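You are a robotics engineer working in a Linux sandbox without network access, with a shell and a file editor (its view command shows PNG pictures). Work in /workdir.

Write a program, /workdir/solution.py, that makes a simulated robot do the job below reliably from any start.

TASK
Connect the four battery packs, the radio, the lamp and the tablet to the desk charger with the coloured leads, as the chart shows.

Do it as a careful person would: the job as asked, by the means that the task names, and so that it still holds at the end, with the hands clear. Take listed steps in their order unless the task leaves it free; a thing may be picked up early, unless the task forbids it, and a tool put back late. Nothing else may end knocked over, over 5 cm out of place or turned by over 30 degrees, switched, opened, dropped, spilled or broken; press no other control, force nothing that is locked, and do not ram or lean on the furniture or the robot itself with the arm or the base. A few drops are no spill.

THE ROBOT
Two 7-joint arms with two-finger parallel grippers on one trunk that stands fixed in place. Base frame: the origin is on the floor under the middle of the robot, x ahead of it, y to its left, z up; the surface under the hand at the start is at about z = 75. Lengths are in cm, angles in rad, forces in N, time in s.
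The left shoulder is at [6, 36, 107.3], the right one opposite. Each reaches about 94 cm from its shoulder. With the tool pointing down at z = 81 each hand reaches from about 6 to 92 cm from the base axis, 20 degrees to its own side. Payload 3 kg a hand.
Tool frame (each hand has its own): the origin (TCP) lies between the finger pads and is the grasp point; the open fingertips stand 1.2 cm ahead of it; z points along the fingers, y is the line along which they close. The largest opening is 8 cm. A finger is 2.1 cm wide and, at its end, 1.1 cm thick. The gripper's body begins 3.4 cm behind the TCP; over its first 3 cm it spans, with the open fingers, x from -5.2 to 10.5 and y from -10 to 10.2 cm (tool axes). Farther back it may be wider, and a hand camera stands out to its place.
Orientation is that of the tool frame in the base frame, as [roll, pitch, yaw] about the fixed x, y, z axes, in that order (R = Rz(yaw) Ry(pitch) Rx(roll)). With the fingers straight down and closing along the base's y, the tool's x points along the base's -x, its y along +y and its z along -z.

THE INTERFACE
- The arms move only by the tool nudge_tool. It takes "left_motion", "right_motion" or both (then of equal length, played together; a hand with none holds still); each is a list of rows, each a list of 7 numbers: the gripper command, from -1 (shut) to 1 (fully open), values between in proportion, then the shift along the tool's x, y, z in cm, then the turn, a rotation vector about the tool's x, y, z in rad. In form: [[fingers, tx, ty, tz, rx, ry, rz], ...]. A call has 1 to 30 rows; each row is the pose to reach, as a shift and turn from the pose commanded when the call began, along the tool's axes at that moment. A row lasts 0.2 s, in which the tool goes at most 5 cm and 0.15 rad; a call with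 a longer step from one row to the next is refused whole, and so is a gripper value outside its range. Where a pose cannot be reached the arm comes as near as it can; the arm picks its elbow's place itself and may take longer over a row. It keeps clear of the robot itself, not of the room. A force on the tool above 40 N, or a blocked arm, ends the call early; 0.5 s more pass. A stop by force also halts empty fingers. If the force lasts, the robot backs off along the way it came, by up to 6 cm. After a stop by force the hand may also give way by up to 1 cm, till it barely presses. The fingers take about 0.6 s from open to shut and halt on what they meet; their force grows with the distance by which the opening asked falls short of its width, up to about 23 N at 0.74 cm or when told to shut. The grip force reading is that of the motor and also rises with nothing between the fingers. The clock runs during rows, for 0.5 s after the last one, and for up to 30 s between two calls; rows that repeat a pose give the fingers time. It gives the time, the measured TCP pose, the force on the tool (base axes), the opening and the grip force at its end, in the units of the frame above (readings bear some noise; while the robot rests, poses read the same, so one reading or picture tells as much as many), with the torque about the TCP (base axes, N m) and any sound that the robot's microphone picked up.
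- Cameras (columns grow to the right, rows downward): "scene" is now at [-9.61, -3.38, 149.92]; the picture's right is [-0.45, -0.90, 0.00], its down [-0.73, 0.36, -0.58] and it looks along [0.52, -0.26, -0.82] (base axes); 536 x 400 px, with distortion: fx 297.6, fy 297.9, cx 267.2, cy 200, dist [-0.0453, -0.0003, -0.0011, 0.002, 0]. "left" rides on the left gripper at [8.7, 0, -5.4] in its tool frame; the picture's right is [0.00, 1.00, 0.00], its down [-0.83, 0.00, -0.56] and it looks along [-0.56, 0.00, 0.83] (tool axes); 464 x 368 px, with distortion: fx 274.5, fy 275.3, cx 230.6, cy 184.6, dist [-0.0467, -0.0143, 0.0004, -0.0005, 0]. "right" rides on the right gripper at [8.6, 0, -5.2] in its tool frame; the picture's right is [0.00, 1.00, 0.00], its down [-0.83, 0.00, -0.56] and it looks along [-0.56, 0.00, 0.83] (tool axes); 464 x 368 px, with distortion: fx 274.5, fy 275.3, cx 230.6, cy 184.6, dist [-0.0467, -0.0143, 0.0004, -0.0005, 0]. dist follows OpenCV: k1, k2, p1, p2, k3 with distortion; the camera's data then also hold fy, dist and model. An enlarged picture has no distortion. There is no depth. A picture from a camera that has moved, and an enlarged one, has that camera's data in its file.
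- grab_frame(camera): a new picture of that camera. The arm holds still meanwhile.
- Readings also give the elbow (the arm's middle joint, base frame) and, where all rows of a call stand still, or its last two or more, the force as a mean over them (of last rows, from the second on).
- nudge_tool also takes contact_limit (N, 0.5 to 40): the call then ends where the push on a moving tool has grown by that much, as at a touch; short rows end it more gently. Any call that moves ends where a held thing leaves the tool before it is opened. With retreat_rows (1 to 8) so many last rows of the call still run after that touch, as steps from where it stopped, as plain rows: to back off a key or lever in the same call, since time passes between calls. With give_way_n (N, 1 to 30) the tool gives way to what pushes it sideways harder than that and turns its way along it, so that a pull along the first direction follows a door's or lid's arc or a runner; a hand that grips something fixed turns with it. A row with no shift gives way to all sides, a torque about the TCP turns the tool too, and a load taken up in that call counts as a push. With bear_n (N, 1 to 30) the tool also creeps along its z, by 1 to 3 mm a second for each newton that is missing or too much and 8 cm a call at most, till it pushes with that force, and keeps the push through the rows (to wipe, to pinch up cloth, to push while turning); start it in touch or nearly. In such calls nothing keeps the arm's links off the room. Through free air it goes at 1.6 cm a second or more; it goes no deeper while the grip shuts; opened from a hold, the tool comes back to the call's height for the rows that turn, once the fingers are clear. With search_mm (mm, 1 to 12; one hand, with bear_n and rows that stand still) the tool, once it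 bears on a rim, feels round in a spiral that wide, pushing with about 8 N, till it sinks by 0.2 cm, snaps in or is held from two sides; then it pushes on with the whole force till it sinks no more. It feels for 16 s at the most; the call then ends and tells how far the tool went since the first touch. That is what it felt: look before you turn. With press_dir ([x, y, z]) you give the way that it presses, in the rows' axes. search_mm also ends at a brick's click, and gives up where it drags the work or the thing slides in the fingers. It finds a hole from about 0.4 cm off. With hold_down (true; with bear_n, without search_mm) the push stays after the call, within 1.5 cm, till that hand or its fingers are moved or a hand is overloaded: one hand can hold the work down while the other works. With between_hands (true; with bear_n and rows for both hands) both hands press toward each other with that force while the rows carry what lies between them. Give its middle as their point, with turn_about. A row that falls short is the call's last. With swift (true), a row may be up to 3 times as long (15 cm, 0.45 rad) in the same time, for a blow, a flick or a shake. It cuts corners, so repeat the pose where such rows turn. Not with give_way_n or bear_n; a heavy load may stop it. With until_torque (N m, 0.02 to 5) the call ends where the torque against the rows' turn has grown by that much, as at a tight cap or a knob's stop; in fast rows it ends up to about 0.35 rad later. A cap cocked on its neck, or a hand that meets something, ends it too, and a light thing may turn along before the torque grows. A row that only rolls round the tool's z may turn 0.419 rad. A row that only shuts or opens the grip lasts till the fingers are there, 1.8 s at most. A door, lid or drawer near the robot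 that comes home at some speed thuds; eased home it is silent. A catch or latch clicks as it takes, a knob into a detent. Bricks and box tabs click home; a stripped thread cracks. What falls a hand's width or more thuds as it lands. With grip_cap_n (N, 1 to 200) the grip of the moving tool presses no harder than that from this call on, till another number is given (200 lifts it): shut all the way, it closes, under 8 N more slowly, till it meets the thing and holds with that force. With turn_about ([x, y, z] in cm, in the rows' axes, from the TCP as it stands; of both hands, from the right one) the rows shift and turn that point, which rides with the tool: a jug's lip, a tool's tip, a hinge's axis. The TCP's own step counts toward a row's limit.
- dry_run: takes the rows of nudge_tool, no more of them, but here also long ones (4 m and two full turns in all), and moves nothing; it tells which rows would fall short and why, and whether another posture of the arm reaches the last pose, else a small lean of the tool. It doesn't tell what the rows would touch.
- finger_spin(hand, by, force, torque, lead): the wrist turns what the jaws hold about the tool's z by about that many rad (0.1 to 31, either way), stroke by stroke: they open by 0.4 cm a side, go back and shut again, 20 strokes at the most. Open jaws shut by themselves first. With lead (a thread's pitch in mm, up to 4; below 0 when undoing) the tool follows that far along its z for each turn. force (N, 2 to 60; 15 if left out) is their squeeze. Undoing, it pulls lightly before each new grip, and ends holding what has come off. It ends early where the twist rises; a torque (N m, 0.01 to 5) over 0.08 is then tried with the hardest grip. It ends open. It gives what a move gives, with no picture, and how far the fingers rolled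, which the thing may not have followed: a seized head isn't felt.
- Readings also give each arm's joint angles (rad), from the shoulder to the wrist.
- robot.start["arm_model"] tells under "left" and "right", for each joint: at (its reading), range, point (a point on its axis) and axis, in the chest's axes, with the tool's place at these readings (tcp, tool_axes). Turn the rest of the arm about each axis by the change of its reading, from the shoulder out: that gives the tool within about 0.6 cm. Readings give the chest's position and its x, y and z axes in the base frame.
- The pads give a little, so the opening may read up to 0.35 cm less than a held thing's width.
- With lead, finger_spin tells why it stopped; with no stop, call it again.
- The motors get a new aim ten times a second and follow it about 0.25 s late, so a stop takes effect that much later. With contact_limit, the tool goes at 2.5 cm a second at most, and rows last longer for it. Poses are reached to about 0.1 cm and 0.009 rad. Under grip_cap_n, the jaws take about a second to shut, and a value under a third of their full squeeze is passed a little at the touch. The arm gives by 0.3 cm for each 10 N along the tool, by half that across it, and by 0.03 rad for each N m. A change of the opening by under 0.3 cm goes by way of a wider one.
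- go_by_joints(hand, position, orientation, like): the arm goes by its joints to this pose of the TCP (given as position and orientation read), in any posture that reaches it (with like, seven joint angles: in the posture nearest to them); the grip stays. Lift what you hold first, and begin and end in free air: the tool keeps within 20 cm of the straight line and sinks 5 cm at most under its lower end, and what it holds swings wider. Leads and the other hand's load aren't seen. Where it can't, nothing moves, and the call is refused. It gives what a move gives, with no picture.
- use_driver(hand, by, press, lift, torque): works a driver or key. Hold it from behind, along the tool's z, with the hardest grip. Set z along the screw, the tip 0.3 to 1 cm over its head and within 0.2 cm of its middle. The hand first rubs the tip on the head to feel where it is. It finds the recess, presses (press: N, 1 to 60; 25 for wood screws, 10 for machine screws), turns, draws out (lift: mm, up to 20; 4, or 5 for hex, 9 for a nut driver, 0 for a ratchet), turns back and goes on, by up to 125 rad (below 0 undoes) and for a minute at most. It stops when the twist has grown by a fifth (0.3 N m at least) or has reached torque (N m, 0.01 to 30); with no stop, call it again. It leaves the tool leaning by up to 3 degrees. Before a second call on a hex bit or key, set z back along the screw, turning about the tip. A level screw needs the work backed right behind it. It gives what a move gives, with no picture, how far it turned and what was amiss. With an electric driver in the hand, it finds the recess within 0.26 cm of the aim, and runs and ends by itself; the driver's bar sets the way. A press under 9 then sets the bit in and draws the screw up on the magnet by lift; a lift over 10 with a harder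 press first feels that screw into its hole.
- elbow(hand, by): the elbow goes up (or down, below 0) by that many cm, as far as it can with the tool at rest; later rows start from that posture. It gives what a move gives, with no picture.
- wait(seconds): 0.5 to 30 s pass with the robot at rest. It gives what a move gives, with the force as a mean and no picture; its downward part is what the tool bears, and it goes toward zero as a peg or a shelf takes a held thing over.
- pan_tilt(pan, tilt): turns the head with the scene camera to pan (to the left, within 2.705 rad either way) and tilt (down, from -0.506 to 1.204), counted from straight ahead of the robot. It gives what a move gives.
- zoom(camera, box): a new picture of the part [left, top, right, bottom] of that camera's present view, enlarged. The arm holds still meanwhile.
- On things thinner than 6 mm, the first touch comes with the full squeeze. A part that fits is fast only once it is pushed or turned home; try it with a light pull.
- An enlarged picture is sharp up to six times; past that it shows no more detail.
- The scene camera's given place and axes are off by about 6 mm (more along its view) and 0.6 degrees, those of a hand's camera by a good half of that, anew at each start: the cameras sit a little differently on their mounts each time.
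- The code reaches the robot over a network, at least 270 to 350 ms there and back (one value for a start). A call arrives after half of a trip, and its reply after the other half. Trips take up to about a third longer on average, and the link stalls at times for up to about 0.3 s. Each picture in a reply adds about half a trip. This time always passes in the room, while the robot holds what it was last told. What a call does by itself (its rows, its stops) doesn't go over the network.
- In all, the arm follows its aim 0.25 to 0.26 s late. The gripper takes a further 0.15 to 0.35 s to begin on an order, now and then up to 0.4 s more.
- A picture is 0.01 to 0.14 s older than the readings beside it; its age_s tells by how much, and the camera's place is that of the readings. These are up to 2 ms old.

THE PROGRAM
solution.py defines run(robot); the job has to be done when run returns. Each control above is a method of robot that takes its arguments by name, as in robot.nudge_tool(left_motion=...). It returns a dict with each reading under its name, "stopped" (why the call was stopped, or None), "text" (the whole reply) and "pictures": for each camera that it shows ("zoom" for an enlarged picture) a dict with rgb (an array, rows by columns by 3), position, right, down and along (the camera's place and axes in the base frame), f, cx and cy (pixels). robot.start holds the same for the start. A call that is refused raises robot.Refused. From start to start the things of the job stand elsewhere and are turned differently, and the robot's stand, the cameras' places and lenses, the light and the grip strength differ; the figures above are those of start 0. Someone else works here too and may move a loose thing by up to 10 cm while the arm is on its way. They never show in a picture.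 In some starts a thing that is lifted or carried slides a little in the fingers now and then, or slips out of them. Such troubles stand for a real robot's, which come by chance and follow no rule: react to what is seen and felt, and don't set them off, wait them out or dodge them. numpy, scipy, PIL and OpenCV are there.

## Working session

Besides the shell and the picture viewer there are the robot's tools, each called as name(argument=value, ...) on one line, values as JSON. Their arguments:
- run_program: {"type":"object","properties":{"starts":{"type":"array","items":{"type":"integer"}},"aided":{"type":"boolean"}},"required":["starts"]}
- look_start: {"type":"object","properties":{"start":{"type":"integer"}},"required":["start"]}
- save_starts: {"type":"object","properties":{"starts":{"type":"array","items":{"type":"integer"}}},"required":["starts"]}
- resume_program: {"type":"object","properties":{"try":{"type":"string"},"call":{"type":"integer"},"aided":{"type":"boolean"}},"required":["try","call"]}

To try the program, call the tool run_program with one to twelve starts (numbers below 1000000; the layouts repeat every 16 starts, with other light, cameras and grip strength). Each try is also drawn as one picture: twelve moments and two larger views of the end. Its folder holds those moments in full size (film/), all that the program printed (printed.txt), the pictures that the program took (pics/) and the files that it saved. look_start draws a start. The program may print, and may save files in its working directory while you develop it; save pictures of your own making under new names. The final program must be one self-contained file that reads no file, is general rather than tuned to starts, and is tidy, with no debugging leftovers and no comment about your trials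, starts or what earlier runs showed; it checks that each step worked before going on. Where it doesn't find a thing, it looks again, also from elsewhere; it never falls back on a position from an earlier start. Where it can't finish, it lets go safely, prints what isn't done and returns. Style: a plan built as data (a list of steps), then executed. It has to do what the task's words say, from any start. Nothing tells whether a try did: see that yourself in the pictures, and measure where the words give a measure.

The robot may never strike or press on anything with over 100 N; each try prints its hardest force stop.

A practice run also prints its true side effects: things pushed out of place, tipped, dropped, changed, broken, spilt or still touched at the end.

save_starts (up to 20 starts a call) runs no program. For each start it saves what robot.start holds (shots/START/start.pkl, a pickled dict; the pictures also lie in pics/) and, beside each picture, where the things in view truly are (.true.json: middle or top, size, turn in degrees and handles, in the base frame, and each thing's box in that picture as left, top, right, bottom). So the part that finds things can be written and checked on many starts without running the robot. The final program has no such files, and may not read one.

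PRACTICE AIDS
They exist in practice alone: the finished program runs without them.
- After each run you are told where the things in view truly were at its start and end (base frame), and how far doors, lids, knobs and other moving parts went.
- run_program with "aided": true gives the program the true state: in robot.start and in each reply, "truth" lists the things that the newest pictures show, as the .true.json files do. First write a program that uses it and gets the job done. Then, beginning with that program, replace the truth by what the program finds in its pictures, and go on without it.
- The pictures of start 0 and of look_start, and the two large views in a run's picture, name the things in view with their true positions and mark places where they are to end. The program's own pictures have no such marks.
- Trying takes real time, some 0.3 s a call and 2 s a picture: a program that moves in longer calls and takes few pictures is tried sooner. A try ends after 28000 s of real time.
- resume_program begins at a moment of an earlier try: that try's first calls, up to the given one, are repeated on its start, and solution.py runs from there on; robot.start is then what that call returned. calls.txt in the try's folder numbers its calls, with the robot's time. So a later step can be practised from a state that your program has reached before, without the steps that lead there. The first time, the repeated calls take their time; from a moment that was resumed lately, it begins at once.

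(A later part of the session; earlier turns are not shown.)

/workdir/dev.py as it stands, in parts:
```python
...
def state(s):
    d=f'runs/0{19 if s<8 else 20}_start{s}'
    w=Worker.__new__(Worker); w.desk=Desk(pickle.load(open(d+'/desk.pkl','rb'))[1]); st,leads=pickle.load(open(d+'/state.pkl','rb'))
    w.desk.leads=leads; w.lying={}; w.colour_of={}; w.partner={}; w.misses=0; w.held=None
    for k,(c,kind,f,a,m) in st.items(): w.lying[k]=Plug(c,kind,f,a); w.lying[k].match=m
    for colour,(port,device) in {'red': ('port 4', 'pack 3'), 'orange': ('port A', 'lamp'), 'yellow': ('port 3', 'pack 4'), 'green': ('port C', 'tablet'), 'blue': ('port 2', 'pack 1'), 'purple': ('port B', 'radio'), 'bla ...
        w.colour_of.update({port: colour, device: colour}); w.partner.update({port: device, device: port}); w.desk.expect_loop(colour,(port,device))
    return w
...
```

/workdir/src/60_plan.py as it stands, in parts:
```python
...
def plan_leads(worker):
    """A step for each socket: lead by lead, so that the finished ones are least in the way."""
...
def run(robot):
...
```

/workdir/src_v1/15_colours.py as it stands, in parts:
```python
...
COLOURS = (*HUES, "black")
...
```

```bash
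cd /workdir && cat src/60_plan.py dev.py t11.py lg.sh sh.py
```

```text
# ---------------------------------------------------------------- the plan

Step = namedtuple("Step", "action socket", defaults=(None,))


def order_ends(worker, colour):
    """The lead's two sockets in the order that disturbs its other end least; round plugs may swap sockets."""
    desk, lying = worker.desk, worker.lying
    sockets = worker.loose(colour)
    if not all(socket in lying for socket in sockets):
        return sorted(sockets, key=lambda socket: socket not in lying)
    plugs = [lying[socket] for socket in sockets]
    options = []
    for pairing in (plugs, plugs[::-1]) if plugs[0].kind == "round" else (plugs,):
        for (first, plug), (second, other) in itertools.permutations(zip(sockets, pairing)):
            goal = desk.sockets[first]
            before, between, after = plug.middle[1] - other.middle[1], goal[1] - other.middle[1], goal[1] - desk.sockets[second][1]
            cost = 2 * (before * between < 0) + 0.7 * (between * after < 0) + max(0, abs(between) - 15) / 6
            cost += 3 * (before * between < 0 and between * after < 0)
            cost += (abs(between) < 3) * (6 if other.middle[0] > desk.face - 8 else 1.5)
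            grasps = plan_grasp(desk, plug, first), plan_grasp(desk, left_lying(other, goal), second)
            cost += (grasps[0].cost if grasps[0] else 50) + (grasps[1].cost if grasps[1] else 5)
            options.append((cost, {first: plug, second: other}))
    log("ENDS", colour, [(round(float(c), 1), [(s, round(float(p.middle[1]), 1)) for s, p in o.items()]) for c, o in options])  #DBG
    best = min(options, key=lambda option: option[0])[1]
    lying.update(best)
    return list(best)


def under_sockets(worker, earlier, later):
    """The sockets of the later lead whose plugs lie where the earlier lead's plugs will stick out."""
    desk = worker.desk
    return [socket for socket in worker.loose(later) if socket in worker.lying
            and worker.lying[socket].middle[0] > desk.face - 7
            and any(abs(desk.sockets[its][1] - worker.lying[socket].middle[1]) < 2.6 for its in worker.loose(earlier))]


def hindrance(worker, earlier, later):
    """How much harder the work gets if one lead is connected before the other."""
    desk = worker.desk
    loop = desk.loop(worker.loose(earlier))[:, :2]
    cost = 5.0 * len(under_sockets(worker, earlier, later))
    for plug in filter(None, map(worker.lying.get, worker.loose(later))):
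        cost += 2.5 * np.clip(3.5 - np.linalg.norm(loop - plug.middle[:2], axis=1).min(), 0, 2) / 2
        cost += 0.5 * (hull_distance(plug.middle[None, :2], loop)[0] < 0)
    for plug in filter(None, map(worker.lying.get, worker.loose(earlier))):
        zone = plug.front + grid(np.linspace(-3, 0.5, 15), np.linspace(-1.8, 1.8, 19), 0) @ plug.axes.T
        cost += 25 * desk.look_up(desk.leads[later], zone).mean()
    return cost


def plan_leads(worker):
    """A step for each socket: lead by lead, so that the finished ones are least in the way."""
    ends = {colour: order_ends(worker, colour) for colour in COLOURS}
    costs = {pair: hindrance(worker, *pair) for pair in itertools.permutations(COLOURS, 2)}
    order = min(itertools.permutations(COLOURS), key=lambda order: sum(map(costs.get, itertools.combinations(order, 2))))
    log("ORDER", order, {p: round(float(costs[p]), 1) for p in itertools.combinations(order, 2) if costs[p] > 0.3})  #DBG
    plan = []
    for number, colour in enumerate(order):
        in_the_way = [Step(Worker.set_aside, socket) for later in order[number + 1:] for socket in under_sockets(worker, colour, later)]
        plan += [step for step in in_the_way if step not in plan] + [Step(Worker.plug_in, socket) for socket in ends[colour]]
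    log("PLAN", [(s.action.__name__[:3], s.socket) for s in plan])  #DBG
    return plan


def execute(worker, plan):
    for step in plan:
        if step.socket in worker.desk.plugged:
            continue
        try:
            step.action(worker, *filter(None, [step.socket]))
        except Trouble as trouble:
            print(f"{step.socket or step.action.__name__}: {trouble}")
            log("GAVE UP", step, trouble)  #DBG


def run(robot):
    worker = Worker(robot)
    try:
        worker.make_room()
        worker.survey()
        if len(worker.scan(COLOURS)) < len(PLUG_FOR):
            worker.scan(COLOURS, closer=True)
        plan = plan_leads(worker) + [Step(Worker.inspect)]
        for _ in range(2):
            execute(worker, plan)
            if len(worker.desk.plugged) == len(PLUG_FOR):
                break
    except (Trouble, robot.Refused) as trouble:
        print("Stopped:", trouble)
        log(traceback.format_exc())  #DBG
    worker.withdraw()
    missing = [socket for socket in PLUG_FOR if not worker.desk or socket not in worker.desk.plugged]
    print("Not connected: " + ", ".join(missing) if missing else "All leads are connected.")
    log("END", missing)  #DBG
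import glob,pickle,re,sys,json,time
for f in sorted(glob.glob('/workdir/src/*.py')): exec(compile(open(f).read(),f,'exec'))
np.set_printoptions(precision=3,suppress=True,linewidth=200)
def L(s,n,run='009'): return list(pickle.load(open(f'runs/{run}_start{s}/{n}.pkl','rb'))['pictures'].values())[0]
def rough(s): return [float(x) for x in re.search(r'ROUGH (\S+) (\S+)',open(f'runs/009_start{s}/printed.txt').read()).groups()]
S9=(0,2,5,7,8,10,13,14)
def draw(v,plugs,k=2,gain=1.5):
    im=cv2.resize(np.clip(v.rgb*gain,0,255).astype(np.uint8)[...,::-1],None,fx=k,fy=k,interpolation=cv2.INTER_CUBIC)
    for p in plugs:
        h=cv2.convexHull(((v.project(p.corners())+.5)*k-.5).round().astype(np.int32)); cv2.polylines(im,[h],True,(255,255,255),1)
        u=(v.project(p.point(1.5))*k).astype(int); cv2.putText(im,f'{p.kind[0]}{p.match:.2f}',(int(u[0])-20,int(u[1])+8),0,.45,(0,255,255),1)
    return im
def picfile(d,n): return [f for f in sorted(glob.glob(f'runs/{d}/pics/*.png'),key=lambda f:int(f.split('/')[-1].split('_')[0])) if '/000_' not in f][n]
def V(d,n):
    p,m,h=pickle.load(open(f'runs/{d}/pics.pkl','rb'))[n]
    return View(dict(p,rgb=cv2.imread(picfile(d,n))[...,::-1]),m,h)
def state(s):
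    d=f'runs/0{19 if s<8 else 20}_start{s}'
    w=Worker.__new__(Worker); w.desk=Desk(pickle.load(open(d+'/desk.pkl','rb'))[1]); st,leads=pickle.load(open(d+'/state.pkl','rb'))
    w.desk.leads=leads; w.lying={}; w.colour_of={}; w.partner={}; w.misses=0; w.held=None
    for k,(c,kind,f,a,m) in st.items(): w.lying[k]=Plug(c,kind,f,a); w.lying[k].match=m
    for colour,(port,device) in {'red': ('port 4', 'pack 3'), 'orange': ('port A', 'lamp'), 'yellow': ('port 3', 'pack 4'), 'green': ('port C', 'tablet'), 'blue': ('port 2', 'pack 1'), 'purple': ('port B', 'radio'), 'black': ('port 1', 'pack 2')}.items():
        w.colour_of.update({port: colour, device: colour}); w.partner.update({port: device, device: port}); w.desk.expect_loop(colour,(port,device))
    return w
BGR={'red':(0,0,220),'orange':(0,130,255),'yellow':(0,210,230),'green':(0,160,0),'blue':(220,80,0),'purple':(200,0,150),'black':(0,0,0)}
def mapimg(w,k=0.5):
    d=w.desk; im=np.full((*d.table.shape[:2],3),235.,np.float32)
    for c in COLOURS[::-1]: a=d.leads[c][...,None]; im=im*(1-a)+a*np.array(BGR[c])
    im=np.pad(im,((0,12),(0,0),(0,0)),constant_values=180).astype(np.uint8)
    for s,p in d.sockets.items(): cv2.circle(im,(int((p[1]-d.table[0,0,1])*10),im.shape[0]-7),6,BGR[w.colour_of[s]],-1)
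    return cv2.resize(im[::-1,::-1],None,fx=k,fy=k,interpolation=cv2.INTER_AREA)
from dev import *
import dev
out=[]
dev.log=lambda *a: out.append(' '.join(map(str,a)))
for s in eval(sys.argv[1]):
    w=state(s); out.clear(); t=time.time()
    sh=w.desk.table.shape[:2]
    for c in COLOURS: l=w.desk.leads[c]; w.desk.leads[c]=np.pad(l,((0,0),(0,sh[1]-l.shape[1])))
    plan=plan_leads(w); print(s,round(time.time()-t,1),[o for o in out if o.startswith('PLAN')][0].replace("('plu', ",'').replace("'",'').replace(')',''))
    for k in PLUG_FOR:
        out.clear(); g=plan_grasp(w.desk,w.lying[k],k)
        if g is None or g.cost>1.5:
            print('   ',k,out[-1][10:]); out.clear(); t=time.time(); d=plan_drag(w.desk,w.lying[k],None); print('        ',out[-1] if d else 'NO DRAG',round(time.time()-t,1))
#!/bin/bash
# lg.sh run_dir from to
sed -n "$2,$3p" runs/$1/log.txt | grep -v " cand " | sed -E 's/ q \[[^]]*\]//; s/<genexpr> //; s/ err \[[^]]*\]//; s/ +/ /g; s/stopped in row ([0-9]+) \(right hand\): the force on the tool changed by as much as was asked; the commanded pose now ?l?/TOUCH \1/; s/stopped in row ([0-9]+) \(right hand\): /STOP \1 /; s/\[ /[/g; s/ \]/]/g' | cut -c1-${4:-210}
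# sh.py run cols gain n...
import sys
from dev import *
d,cols,gain=sys.argv[1],int(sys.argv[2]),float(sys.argv[3]); ims=[]
for n in sys.argv[4:]:
    dd,n=(n.split(':') if ':' in n else (d,n))
    im=np.clip(cv2.imread(picfile(dd,int(n)))*gain,0,255).astype(np.uint8)
    cv2.putText(im,str(n),(3,16),0,0.6,(0,255,255),2); ims.append(im)
while len(ims)%cols: ims.append(np.zeros_like(ims[0]))
H=max(i.shape[0] for i in ims);W=max(i.shape[1] for i in ims)
ims=[np.pad(i,((0,H-i.shape[0]),(0,W-i.shape[1]),(0,0))) for i in ims]
cv2.imwrite('m.png',np.vstack([np.hstack(ims[i:i+cols]) for i in range(0,len(ims),cols)]))
```

```bash
cd /workdir && cat src/10_view.py src/15_colours.py src/30_plugs.py
```

```text
# ---------------------------------------------------------------- pictures

class View:
    """A picture with its camera; `mount` corrects its given place and axes, `hidden` are hulls to ignore."""

    def __init__(self, picture, mount, hidden):
        self.picture, self.hidden = picture, hidden
        self.rgb = np.asarray(picture["rgb"], np.float32)
        self.focal = np.array([picture["f"], picture.get("fy", picture["f"])], float)
        self.centre = np.array([picture["cx"], picture["cy"]], float)
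        dist = picture.get("dist")
        self.dist = np.zeros(5) if dist is None else np.asarray(dist, float)
        self.set_mount(mount)

    def set_mount(self, mount):
        self.mount = mount  #DBG
        axes = np.array([self.picture[k] for k in ("right", "down", "along")], float).T
        self.position = np.asarray(self.picture["position"], float) + axes @ mount[:3]
        self.axes = axes @ Rotation.from_rotvec(mount[3:6]).as_matrix()

    def project(self, points):
        q = (np.asarray(points, float) - self.position) @ self.axes
        depth = np.maximum(q[..., 2], 0.5)
        x, y = q[..., 0] / depth, q[..., 1] / depth
        k1, k2, p1, p2, k3 = self.dist
        r2 = np.minimum(x * x + y * y, 1.6)
        gain = 1 + r2 * (k1 + r2 * (k2 + r2 * k3))
        xd = x * gain + 2 * p1 * x * y + p2 * (r2 + 2 * x * x)
        yd = y * gain + 2 * p2 * x * y + p1 * (r2 + 2 * y * y)
        return np.stack([xd, yd], -1) * self.focal + self.centre

    def rays(self, pixels):
        matrix = np.array([[self.focal[0], 0, self.centre[0]], [0, self.focal[1], self.centre[1]], [0, 0, 1]])
        xy = cv2.undistortPoints(np.asarray(pixels, float).reshape(-1, 1, 2), matrix, self.dist)[:, 0]
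        return np.c_[xy, np.ones(len(xy))] @ self.axes.T

    def on_plane(self, pixels, axis, value):
        """Where the pixels' rays meet the plane `coordinate[axis] == value`."""
        rays = self.rays(pixels)
        return self.position + rays * ((value - self.position[axis]) / rays[:, axis])[:, None]

    def sample(self, points, image=None):
        """The picture (or an image of its size) at a grid of points, and which of them are in it."""
        image = self.rgb if image is None else image
        uv = self.project(points).astype(np.float32)
        height, width = image.shape[:2]
        inside = (uv[..., 0] >= 0) & (uv[..., 0] <= width - 1) & (uv[..., 1] >= 0) & (uv[..., 1] <= height - 1)
        return cv2.remap(image, uv[..., 0], uv[..., 1], cv2.INTER_LINEAR, borderMode=cv2.BORDER_REPLICATE), inside

    def mask_of(self, hulls):
        mask = np.zeros(self.rgb.shape[:2], np.float32)
        for corners in hulls:
            if ((corners - self.position) @ self.axes[:, 2]).min() > 1:
                cv2.fillConvexPoly(mask, cv2.convexHull(self.project(corners).round().astype(np.int32)), 1.0)
        return mask

    def sort_colours(self, tint, table):
        """Works out the colour masks; `tint` is the table's colour in this camera, `table` are points on it."""
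        self.blocked = self.mask_of(self.hidden)
        shade, seen = self.sample(table)
        shade = shade[seen & (self.sample(table, self.blocked)[0] == 0)] / tint
        brightness = np.percentile(shade.min(-1), 70) if len(shade) > 20 else 0.7
        white = tint * np.clip(brightness, 0.3, 2.0)
        self.masks = colour_masks(cv2.GaussianBlur(self.rgb, (0, 0), 0.6), white)
        for mask in self.masks.values():
            mask *= 1 - self.blocked
        self.coloured = sum(self.masks[colour] for colour in HUES)
        return self

    def others(self, colour):
        """Where leads of another colour are; black ones are left out, as shadows look like them."""
        return np.minimum(self.coloured - (0 if colour == "black" else self.masks[colour]), 1)

    def covered(self, colour):
        """Where something of this colour may be hidden."""
        return np.maximum(self.others(colour), self.blocked)


def peaks(score, floor, size):
    rows, cols = np.nonzero((score == ndimage.maximum_filter(score, size)) & (score > floor))
    return sorted(zip(rows, cols), key=lambda at: -score[at])
# ---------------------------------------------------------------- colours

# hue, how far it may be off (degrees), full saturation
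HUES = {"red": (0, 11, 0.7), "orange": (22, 11, 0.7), "yellow": (45, 12, 0.7),
        "green": (127, 40, 0.48), "blue": (217, 18, 0.65), "purple": (254, 18, 0.45)}
COLOURS = (*HUES, "black")


def colour_masks(rgb, white):
    """For each lead colour, how much of each pixel (0 to 1) has it; `white` is the light background's colour."""
    red, green, blue = np.moveaxis(rgb / np.asarray(white, np.float32), -1, 0)
    warm, fresh = red - (green + blue) / 2, (green - blue) * 0.866
    value = np.maximum(np.maximum(red, green), blue)
    hue, chroma = np.degrees(np.arctan2(fresh, warm)), np.hypot(warm, fresh)
    saturation = chroma / (value + 0.05)
    masks = {}
    for colour, (middle, reach, full) in HUES.items():
        off = np.abs((hue - middle + 180) % 360 - 180)
        masks[colour] = (np.clip((saturation / full - 0.2) / 0.6, 0, 1) * np.clip((reach - off) / 4 + 0.5, 0, 1)
                         * np.clip((chroma - 0.05) / 0.05, 0, 1))
    masks["black"] = np.clip((0.52 - value) / 0.24, 0, 1) * np.clip((0.13 - chroma) / 0.05, 0, 1)
    return masks
# ---------------------------------------------------------------- plugs

# length, width and height of the body, length of the metal tip
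PLUG_SIZES = {"round": (2.4, 1.1, 1.1, 0.9), "flat": (2.3, 1.6, 0.9, 0.95), "small": (2.3, 1.3, 0.9, 0.7),
              "cable": (2.8, 0.4, 0.4, 0.0)}
BOOT_LENGTH, CABLE_RADIUS, BODY_ROUNDING = 0.95, 0.2, 0.2
MAP_STEP = 0.1

# how far a plug's pose may be off before a picture: along, aside, up, roll, pitch, yaw
LYING = np.array([1.0, 1.0, 0.1, 0.06, 0.05, 0.5])
LEANING = np.array([1.0, 1.0, 0.5, 0.15, 0.2, 0.5])
HELD = np.array([0.25, 0.04, 0.4, 0.02, 0.2, 0.02])
SEATED = np.array([0.6, 0.1, 0.05, 0.03, 0.03, 0.05])


class Plug:
    """A plug's pose: `front` is the middle of its body's front, the first of its `axes` points along the tip."""

    def __init__(self, colour, kind, front, axes):
        self.colour, self.kind, self.front, self.axes, self.match = colour, kind, front, axes, 0.0
        self.length, self.width, self.height, self.tip = PLUG_SIZES[kind]
        self.yaw = np.arctan2(axes[1, 0], axes[0, 0])
        self.middle = self.point(-self.length / 2)
    def __repr__(self):  #DBG
        return f"{self.colour} {self.kind} {self.front} ypr {Rotation.from_matrix(self.axes).as_euler('ZYX')} m{self.match:.2f}"  #DBG

    def point(self, along):
        return self.front + along * self.axes[:, 0]

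    def at(self, front, axes):
        return Plug(self.colour, self.kind, front, axes)

    def moved(self, by):
        return self.at(self.front + self.axes @ by[:3], self.axes @ Rotation.from_rotvec(by[3:]).as_matrix())

    def seen_from(self, position, rotation):
        """The plug in the frame of a hand with this pose."""
        return self.at((self.front - position) @ rotation, rotation.T @ self.axes)

    def carried_by(self, position, rotation):
        """A held plug in the base frame, for this pose of the hand."""
        return self.at(position + rotation @ self.front, rotation @ self.axes)

    def hand_pose(self, front, axes):
        """The pose of the hand that puts a held plug there."""
        rotation = axes @ self.axes.T
        return front - rotation @ self.front, rotation

    def corners(self, margin=0.0):
        half = np.array([self.length, self.width, self.height]) / 2 + margin
        return self.middle + grid(*np.outer(half, [-1, 1])).reshape(-1, 3) @ self.axes.T

    def parts(self):
        """Body, boot and the cable's beginning, each as the points of a convex core and a radius around it."""
        ring = np.roll(heading(np.arange(8) * np.pi / 4), 1, -1) @ self.axes.T
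        rear, end = self.point(-self.length), self.point(-self.length - BOOT_LENGTH)
        return [(self.corners(-BODY_ROUNDING), BODY_ROUNDING), (np.r_[rear + 0.38 * ring, end + 0.26 * ring], 0.0),
                (np.array([end, end - self.axes[:, 0]]), CABLE_RADIUS)]


def level(yaw=0.0, pitch=0.0, roll=0.0):
    """The axes of a plug that was level and pointed ahead, after the hand has turned it by these angles."""
    return attitude(yaw, pitch, roll) @ attitude().T


def hull_distance(points, corners):
    """Signed distance of plane points from the convex hull of `corners`."""
    start = corners[cv2.convexHull(corners.astype(np.float32), returnPoints=False)[:, 0]]
    ex, ey = (np.roll(start, -1, 0) - start).T[..., None]
    dx, dy = points[:, 0] - start[:, :1], points[:, 1] - start[:, 1:]
    along = np.clip((dx * ex + dy * ey) / (ex * ex + ey * ey + 1e-9), 0, 1)
    distance = np.sqrt(((dx - along * ex) ** 2 + (dy - along * ey) ** 2).min(0))
    side = dx * ey - dy * ex
    return np.where((side < 0).all(0) | (side > 0).all(0), -distance, distance)


class Outline:
    """What a picture shows within `reach` of a plug, on a plane through it that faces the camera."""

    STEP = 0.06

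    def __init__(self, view, plug, reach):
        self.eye, self.centre = view.position, plug.middle
        self.sight = (self.centre - self.eye) / np.linalg.norm(self.centre - self.eye)
        across = np.cross(view.axes[:, 1], self.sight)
        across /= np.linalg.norm(across)
        self.plane = np.array([across, np.cross(self.sight, across)])
        solid = np.concatenate([self.flatten(core)[0] for core, _ in plug.parts()[:2]])
        spans = [np.arange(low - reach - 0.2, high + reach + 0.2, self.STEP) for low, high in zip(solid.min(0), solid.max(0))]
        flat = np.stack(np.meshgrid(*spans, indexing="ij"), -1)
        own, seen = view.sample(self.centre + flat @ self.plane, view.masks[plug.colour])
        hidden = view.sample(self.centre + flat @ self.plane, view.covered(plug.colour))[0]
        if plug.colour == "black":
            own = ndimage.grey_closing(own, 7)
        self.points, usable = flat.reshape(-1, 2), (seen & (hidden < 0.3)).ravel()
        distance = self.distance(plug, 2)
        self.visible = usable[distance < 0].mean()
        cable, scale = self.flatten(np.array([plug.point(-plug.length - BOOT_LENGTH - more) for more in (0.4, 2.5)]))
        usable &= (distance < reach) & ((hull_distance(self.points, cable) > 0.45 * scale) | (distance < -0.1))
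        self.points, self.own = self.points[usable], own.ravel()[usable]

    def flatten(self, points):
        rays = points - self.eye
        scale = (self.centre - self.eye) @ self.sight / (rays @ self.sight)
        return rays @ self.plane.T * scale[:, None], scale.mean()

    def distance(self, plug, count=3):
        flat = [(*self.flatten(core), radius) for core, radius in plug.parts()[:count]]
        return np.min([hull_distance(self.points, core) - radius * scale for core, scale, radius in flat], 0)


def fit_plug(prior, views, spread):
    """The pose that matches the plug's outline in the pictures best; `spread` is how far `prior` may be off."""
    by = np.zeros(6)
    for reach, softness in ((0.7, 0.16), (0.45, 0.09), (0.3, 0.06)):
        plug = prior.moved(by)
        outlines = [Outline(view, plug, reach) for view in views]
        if min(len(outline.own) for outline in outlines) < 80:
            return plug
        own = np.concatenate([outline.own for outline in outlines])
        distance, *nudged = [np.concatenate([outline.distance(pose) for outline in outlines])
                             for pose in [plug] + [prior.moved(by + nudge) for nudge in 0.02 * np.eye(6)]]
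        slope, weight, change = (np.array(nudged) - distance).T / 0.02, 6 * softness, np.zeros(6)
        for _ in range(6):
            edge = np.tanh((distance + slope @ change) / softness)
            jacobian = slope * (0.5 * (edge * edge - 1) / softness)[:, None]
            change -= np.linalg.solve(weight * jacobian.T @ jacobian + np.diag(spread ** -2.0),
                                      weight * jacobian.T @ (0.5 - 0.5 * edge - own) + (by + change) / spread ** 2)
            change = np.clip(change, -reach, reach)
        by += change
    plug = prior.moved(by)
    overlaps = [np.array([0.5 - 0.5 * np.tanh(outline.distance(plug) / softness), outline.own]) for outline in outlines]
    plug.match = min(pair.min(0).sum() / (pair.max(0).sum() + 1e-6) for pair in overlaps)
    plug.match *= min(1, 0.4 + max(outline.visible for outline in outlines))
    return plug


def plug_filters(yaw):
    """Averaging kernels for the two halves of a plug's body, its boot, and the places that it leaves free."""
    span = np.arange(-26, 27) * MAP_STEP
    x, y = np.meshgrid(span, span, indexing="ij")
    along, aside = x * np.cos(yaw) + y * np.sin(yaw), np.abs(y * np.cos(yaw) - x * np.sin(yaw))
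    zones = ((0, 1.0, 0, 0.46), (-1.0, 0, 0, 0.46), (-2.5, -1.4, 0, 0.2), (1.6, 2.3, 0, 0.46), (-2.4, -1.7, 0.55, 0.9))
    masks = [(along > a) & (along <= b) & (aside >= c) & (aside < d) for a, b, c, d in zones]
    return [(mask / mask.sum()).astype(np.float32).ravel() for mask in masks]


PLUG_YAWS = np.arange(-18, 18) * np.pi / 18
PLUG_FILTERS = np.array([plug_filters(yaw) for yaw in PLUG_YAWS]).transpose(1, 2, 0)


def spot_plugs(view, colour, kinds, table):
    """What may be plugs of that colour on `table` (a grid MAP_STEP apart), each as {kind: its fit as that kind}."""
    own, seen = view.sample(table + 0.6 * UP, view.masks[colour])
    if colour == "black":
        own = ndimage.grey_closing(own, 4)
    own = np.pad(own * seen, 26)
    filled = np.maximum(own, 0.5 * np.pad(view.sample(table + 0.6 * UP, view.covered(colour))[0] * seen, 26))
    solid = ndimage.uniform_filter(own, 9)[26:-26:2, 26:-26:2]
    spots = 2 * np.argwhere(solid > 0.45)[np.argsort(-solid[solid > 0.45])[:1200]]
    if not len(spots):
        return []
    own, filled = (np.array([image[i:i + 53, j:j + 53].ravel() for i, j in spots]) for image in (own, filled))
    front, rear, boot, ahead, beside = PLUG_FILTERS
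    score = np.minimum(filled @ front, filled @ rear) + 0.4 * filled @ boot - 0.6 * own @ ahead - 0.5 * own @ beside
    found, tried = [], []
    for n in np.argsort(-score.max(1)):
        middle, yaw = table[tuple(spots[n])], PLUG_YAWS[score[n].argmax()]
        if score[n].max() < 0.7 or len(tried) == 4:
            break
        if all(np.linalg.norm(middle - other) > 1.1 for other in tried):
            tried.append(middle)
            guesses = [Plug(colour, kind, middle + heading(yaw) * 1.15 + UP * PLUG_SIZES[kind][2] / 2, level(yaw))
                       for kind in set(kinds)]
            found.append({guess.kind: fit_plug(guess, [view], LYING) for guess in guesses})
            log("      cand", round(float(score[n].max()), 2), list(found[-1].values()))  #DBG
    return found


def best_plugs(spotted, kinds):
    """Of the spotted ones, the different plugs that match the kinds best; one for each kind, or None."""
    def worth(plugs):
        real = [plug for plug in plugs if plug]
        if any(np.linalg.norm(a.middle - b.middle) < 1.0 for a, b in itertools.combinations(real, 2)):
            return -1
        return sum(plug.match - 0.66 for plug in real)

    return max(itertools.product(*([None] + [fits[kind] for fits in spotted] for kind in kinds)), key=worth)
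```

```bash
cd /workdir && cat src/20_sockets.py src/25_survey.py; cat ed.py xp_base.py
```

```text
# ---------------------------------------------------------------- sockets

SOCKET_OPENINGS = {"round": (0.62, 0.62), "flat": (1.32, 0.54), "small": (0.93, 0.37)}
FACE_STEP = 0.025


def socket_filters(kind):
    """Averaging kernels for the four sides of a socket's light rim and three parts of its dark inside."""
    width, height = SOCKET_OPENINGS[kind]
    y, z = np.meshgrid(np.arange(-36, 37) * FACE_STEP, np.arange(-20, 21) * FACE_STEP, indexing="ij")
    if kind == "round":
        outside, sideways = np.hypot(y, z) - width / 2, np.abs(y) > np.abs(z)
    else:
        beyond_y, beyond_z = np.abs(y) - width / 2, np.abs(z) - height / 2
        outside, sideways = np.maximum(beyond_y, beyond_z), beyond_y > beyond_z
    rim, inside = (outside > 0.01) & (outside < 0.09), outside < -0.06
    third = (width - 0.12) / 6
    rims = [rim & sideways & (y > 0), rim & sideways & (y < 0), rim & ~sideways & (z > 0), rim & ~sideways & (z < 0)]
    insides = [inside & (y > third), inside & (y < -third), inside & (np.abs(y) <= third)]
    edge = np.exp(-((outside - 0.05) / 0.04) ** 2) - np.exp(-((outside + 0.05) / 0.04) ** 2)
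    return [[(m / m.sum()).astype(np.float32) for m in part] for part in (rims, insides)] + [edge - edge.mean()]


def spot_sockets(view, face_x, y_range, z_range):
    """The sockets that one picture shows on the upright plane through the devices' faces."""
    ys, zs = np.arange(*y_range, FACE_STEP), np.arange(*z_range, FACE_STEP)
    ys = ys[view.sample(grid(face_x, ys, zs[[0, -1]]))[1].any(1) & (np.abs(ys - view.position[1]) < 28)]
    if len(ys) < 100:
        return []
    face, seen = view.sample(grid(face_x, ys, zs))
    seen = ndimage.minimum_filter(seen, (73, 41), mode="constant")
    light = np.log(face.mean(-1) + 6)
    found = []
    for kind in SOCKET_OPENINGS:
        rims, insides, edge = socket_filters(kind)
        score = (np.min([cv2.filter2D(light, -1, k) for k in rims], 0)
                 - np.max([cv2.filter2D(light, -1, k) for k in insides], 0)) * seen
        sharp = cv2.filter2D(light, -1, edge.astype(np.float32))
        for i, j in peaks(score, 0.18, 25):
            near = sharp[i - 4:i + 5, j - 4:j + 5]
            di, dj = ndimage.center_of_mass(np.maximum(near - 0.8 * near.max(), 0) + 1e-9)
            point = np.array([face_x, ys[i] + (di - 4) * FACE_STEP, zs[j] + (dj - 4) * FACE_STEP])
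            around = np.concatenate([face[i - 36:i - 30, j - 8:j + 9], face[i + 31:i + 37, j - 8:j + 9]])
            found.append({"kind": kind, "score": score[i, j], "point": point, "view": view,
                          "pixel": view.project(point), "face": np.median(around, (0, 1))})
    found.sort(key=lambda s: -s["score"])
    return [s for n, s in enumerate(found) if all(np.linalg.norm(s["point"] - t["point"]) > 0.9 for t in found[:n])]
def group_sightings(sightings, scatter):
    """Sightings of one socket each, at most `scatter` apart, from left to right; all sockets lie at one height."""
    heights, scores = np.array([[s["point"][2], s["score"]] for s in sightings]).T
    row = max(heights, key=lambda z: scores[np.abs(heights - z) < 0.35].sum())
    groups = []
    for sighting in sorted(sightings, key=lambda s: -s["score"]):
        if abs(sighting["point"][2] - row) < 0.7:
            group = next((g for g in groups if abs(g[0]["point"][1] - sighting["point"][1]) < 1.3), None)
            if group is None:
                groups.append([sighting])
            elif group[0]["kind"] == sighting["kind"] and np.linalg.norm(group[0]["point"] - sighting["point"]) < scatter:
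                group.append(sighting)
    return sorted((g for g in groups if len(g) > 1 and g[0]["score"] > 0.28), key=lambda g: -g[0]["point"][1])


def calibrate(groups, mount):
    """The camera's mount and the sockets' places that explain all sightings best."""
    by_view = {}
    for number, group in enumerate(groups):
        for sighting in group:
            by_view.setdefault(sighting["view"], []).append((number, sighting["pixel"]))

    def misfit(unknowns):
        places = unknowns[6:].reshape(-1, 3)
        parts = [unknowns[:3] / 0.8, unknowns[3:6] / 0.012, (places[:, 0] - places[:, 0].mean()) / 0.1]
        for view, seen in by_view.items():
            view.set_mount(unknowns[:6])
            points, pixels = places[[n for n, _ in seen]], np.array([p for _, p in seen])
            distance = np.linalg.norm(points - view.position, axis=1)[:, None]
            parts.append(((view.project(points) - pixels) / view.focal * distance).ravel() / 0.02)
        return np.concatenate(parts)

    unknowns = np.r_[mount, np.ravel([np.mean([s["point"] for s in g], 0) for g in groups])]
    scale = np.r_[[0.1] * 3, [0.005] * 3, [0.1] * 3 * len(groups)]
    for loss in ("soft_l1", "cauchy"):
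        fit = least_squares(misfit, unknowns, loss=loss, x_scale=scale)
        unknowns = fit.x
    log("calibrate", (unknowns[:6] * [1, 1, 1, 1000, 1000, 1000]), "sd", np.sqrt(np.diag(np.linalg.inv(fit.jac.T @ fit.jac)))[[0, 1, 2, 6, 7, 8]], "res", np.percentile(np.abs(misfit(unknowns)[6 + len(groups):]), [50, 90, 100]) * 0.02)  #DBG
    misfit(unknowns)
    return unknowns[:6], unknowns[6:].reshape(-1, 3)


def name_sockets(groups, places):
    """Names by kind, order and the colour of the face around them; None unless all stand out clearly."""
    counts = {"pack": 4, "port": 4, "usb": 3, "radio": 1, "lamp": 1, "tablet": 1}
    found = {owner: [] for owner in counts}
    faces = [np.median([s["face"] for s in group], 0) for group in groups]
    for group, place, face in zip(groups, places, faces):
        if group[0]["kind"] == "round":
            owner = "pack" if face[2] > 1.5 * face[0] else "port"
        elif group[0]["kind"] == "flat":
            owner = "usb"
        elif face[0] > 1.6 * face[2]:
            owner = "radio"
        else:
            owner = "lamp" if face.mean() < 0.5 * np.max(np.mean(faces, 1)) else "tablet"
        found[owner].append((sum(s["score"] for s in group), place))
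    log("sockets", {k: len(v) for k, v in found.items()}, [len(g) for g in groups], [round(float(g[0]["score"]), 2) for g in groups])  #DBG
    chosen = []
    for owner, count in counts.items():
        ranked = sorted(found[owner], key=lambda socket: -socket[0])
        if len(ranked) < count or len(ranked) > count and ranked[count][0] > 0.6 * ranked[count - 1][0]:
            return None
        row = sorted((place for _, place in ranked[:count]), key=lambda place: -place[1])
        if count > 1 and np.ptp(np.diff(row, axis=0)[:, 1]) > 0.3:
            return None
        chosen += row
    return dict(zip(DEVICES[:4] + PORTS + DEVICES[4:], chosen))


def find_packs(view):
    """The middle of the blue battery packs' front edge, roughly; None if they aren't in the picture."""
    red, green, blue = np.moveaxis(view.rgb, -1, 0)
    mask = ((blue > 1.5 * red) & (blue > 1.3 * green) & (blue > 35)).astype(np.uint8)
    mask = cv2.morphologyEx(mask, cv2.MORPH_OPEN, np.ones((3, 3)))
    mask = cv2.morphologyEx(mask, cv2.MORPH_CLOSE, np.ones((9, 9)))
    count, labels, stats, _ = cv2.connectedComponentsWithStats(mask)
    for label in 1 + np.argsort(-stats[1:, cv2.CC_STAT_AREA])[:3]:
        rows, cols = np.nonzero(labels == label)
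        points = view.on_plane(np.c_[cols, rows], 2, TABLE + 0.5)
        front = np.percentile(points[:, 0], 3)
        right, left = np.percentile(points[points[:, 0] < front + 2.5, 1], [3, 97])
        if 10 < left - right < 16 and rows.min() > 3:
            return np.array([front - 0.3, (left + right) / 2, TABLE])
    return None


# ---------------------------------------------------------------- chart

def chart_row(masks, colours_at):
    """The seven colours of a row from left to right; black takes the place that the others leave."""
    order = sorted(colours_at, key=lambda colour: colours_at[colour][0])
    spots = np.array([colours_at[colour] for colour in order])
    gaps = np.diff(spots[:, 0])
    pitch = np.median(gaps)
    if np.ptp(spots[:, 1]) > 0.8 * pitch or gaps.min() < 0.7 * pitch or gaps.max() > 2.4 * pitch:
        return None
    free = np.nonzero(gaps > 1.5 * pitch)[0] + 1
    if len(free) == 0:
        darkness = ndimage.uniform_filter(masks["black"], int(pitch))
        first, last = ndimage.map_coordinates(darkness, (spots[[0, -1]] + [(-pitch, 0), (pitch, 0)]).T, order=0)
        free = [0] * int(first > 3 * last + 0.01) + [len(order)] * int(last > 3 * first + 0.01)
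    return order[:free[0]] + ["black"] + order[free[0]:] if len(free) == 1 else None


def read_chart(view, middle):
    """{colour: (port, device)} from the chart, whose upper row is the ports and lower row the devices."""
    step = 0.1
    sheet, seen = view.sample(grid(middle[0], middle[1] + np.arange(28, -28, -step), middle[2] + np.arange(16, -12, -step)))
    light = sheet[seen].mean(-1)
    masks = colour_masks(sheet * seen[..., None] + 255.0 * ~seen[..., None],
                         np.median(sheet[seen][light >= np.percentile(light, 70)], 0))
    upper, lower = {}, {}
    for colour in HUES:
        mask = masks[colour] > 0.35
        labels, count = ndimage.label(ndimage.binary_dilation(mask, iterations=12))
        if count == 0:
            return None
        across, down = np.nonzero(mask & (labels == 1 + np.argmax(ndimage.sum(mask, labels, range(1, count + 1)))))
        top, bottom = np.percentile(down, [0.5, 99.5])
        if (bottom - top) * step < 9:
            return None
        for row, chosen in ((upper, down < top + 2.3 / step), (lower, down > bottom - 3.2 / step)):
            row[colour] = np.array([np.percentile(at[chosen], [4, 96]).mean() for at in (across, down)])
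    upper, lower = chart_row(masks, upper), chart_row(masks, lower)
    if upper is None or lower is None or set(upper[:4]) != set(lower[:4]):
        return None
    return {colour: (PORTS[upper.index(colour)], DEVICES[lower.index(colour)]) for colour in COLOURS}
def sub(f,*pairs):
    f='/workdir/src/'+f; s=open(f).read()
    for a,b in zip(pairs[::2],pairs[1::2]):
        assert s.count(a)==1,(f,a,s.count(a)); s=s.replace(a,b)
    open(f,'w').write(s)
def between(f,a,b,new):
    f='/workdir/src/'+f; s=open(f).read(); assert s.count(a)==1,(a,s.count(a)); i=s.index(a); j=s.index(b,i+1) if b else len(s)
    open(f,'w').write(s[:i]+new+s[j:])
import glob, json, os
def cached_worker(robot):
    w = Worker(robot); f = np.r_[robot.start["pictures"]["right"]["position"], robot.start["pictures"]["scene"]["along"]]
    for d in sorted(glob.glob("/workdir/runs/*/desk.pkl")):
        d = d[:-9]
        if os.path.exists(d + "/pics/000_right.json") and np.abs(np.r_[json.load(open(d + "/pics/000_right.json"))["position"], json.load(open(d + "/pics/000_scene.json"))["along"]] - f).max() < 0.011:
            w.hand.mount, sockets = pickle.load(open(d + "/desk.pkl", "rb")); w.desk = Desk(sockets); log("CACHE", d); break
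    chart = {'red': ('port 4', 'pack 3'), 'orange': ('port A', 'lamp'), 'yellow': ('port 3', 'pack 4'), 'green': ('port C', 'tablet'), 'blue': ('port 2', 'pack 1'), 'purple': ('port B', 'radio'), 'black': ('port 1', 'pack 2')}
    w.make_room()
    if w.desk is None: w.survey()
    else:
        for colour, (port, device) in chart.items():
            w.colour_of.update({port: colour, device: colour}); w.partner.update({port: device, device: port}); w.desk.expect_loop(colour, (port, device))
    return w
```

```bash
cd /workdir && python - <<'E'
import re
s=open('dev.py').read()
s=s.replace("w.desk.leads=leads; w.lying={}","w.desk.leads={c:np.pad(l,((0,0),(0,max(0,w.desk.table.shape[1]-l.shape[1]))))[:,:w.desk.table.shape[1]] for c,l in leads.items()}; w.lying={}")
open('dev.py','w').write(s)
s=open('t11.py').read()
s='\n'.join(l for l in s.split('\n') if 'sh=w.desk' not in l and 'for c in COLOURS: l=' not in l)
open('t11.py','w').write(s)
E
cat > t12.py <<'E'
from dev import *
import dev,cProfile,pstats
dev.log=lambda *a: None
w=state(1)
cProfile.run('plan_leads(w)','/tmp/prof')
pstats.Stats('/tmp/prof').sort_stats('cumtime').print_stats(22)
E
python t12.py | cut -c1-160 | tail -32
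```

```text
Mon Dec 21 10:53:56 2026    /tmp/prof

         4173742 function calls (4173724 primitive calls) in 66.355 seconds

   Ordered by: cumulative time
   List reduced from 249 to 22 due to restriction <22>

   ncalls  tottime  percall  cumtime  percall filename:lineno(function)
        1    0.000    0.000   66.355   66.355 {built-in method builtins.exec}
        1    0.000    0.000   66.355   66.355 <string>:1(<module>)
        1    0.003    0.003   66.355   66.355 /workdir/src/60_plan.py:52(plan_leads)
        7    0.007    0.001   66.141    9.449 /workdir/src/60_plan.py:6(order_ends)
       44    0.406    0.009   66.110    1.503 /workdir/src/45_grasp.py:95(plan_grasp)
    19770   15.813    0.001   40.389    0.002 /workdir/src/40_desk.py:70(room)
       44    2.050    0.047   34.792    0.791 /workdir/src/45_grasp.py:61(cheapest)
     5280    0.297    0.000   24.669    0.005 /workdir/src/40_desk.py:88(way_in)
   548046   20.898    0.000   20.898    0.000 {method 'reduce' of 'numpy.ufunc' objects}
   257010    0.429    0.000   18.203    0.000 {method 'max' of 'numpy.ndarray' objects}
    44356    6.449    0.000    9.775    0.000 /workdir/src/05_arm.py:13(attitude)
    19516    0.234    0.000    6.275    0.000 /workdir/src/30_plugs.py:61(level)
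   257883    0.338    0.000    3.435    0.000 {method 'min' of 'numpy.ndarray' objects}
      770    1.819    0.002    2.974    0.004 /workdir/src/40_desk.py:121(look_up)
       44    0.138    0.003    2.900    0.066 /workdir/src/45_grasp.py:48(hand_poses)
     5280    0.747    0.000    2.721    0.001 /workdir/src/45_grasp.py:26(patch)
    20113    2.198    0.000    2.395    0.000 /workdir/src/40_desk.py:33(hull_points)
    19770    1.268    0.000    1.887    0.000 /workdir/src/40_desk.py:37(finger_points)
```

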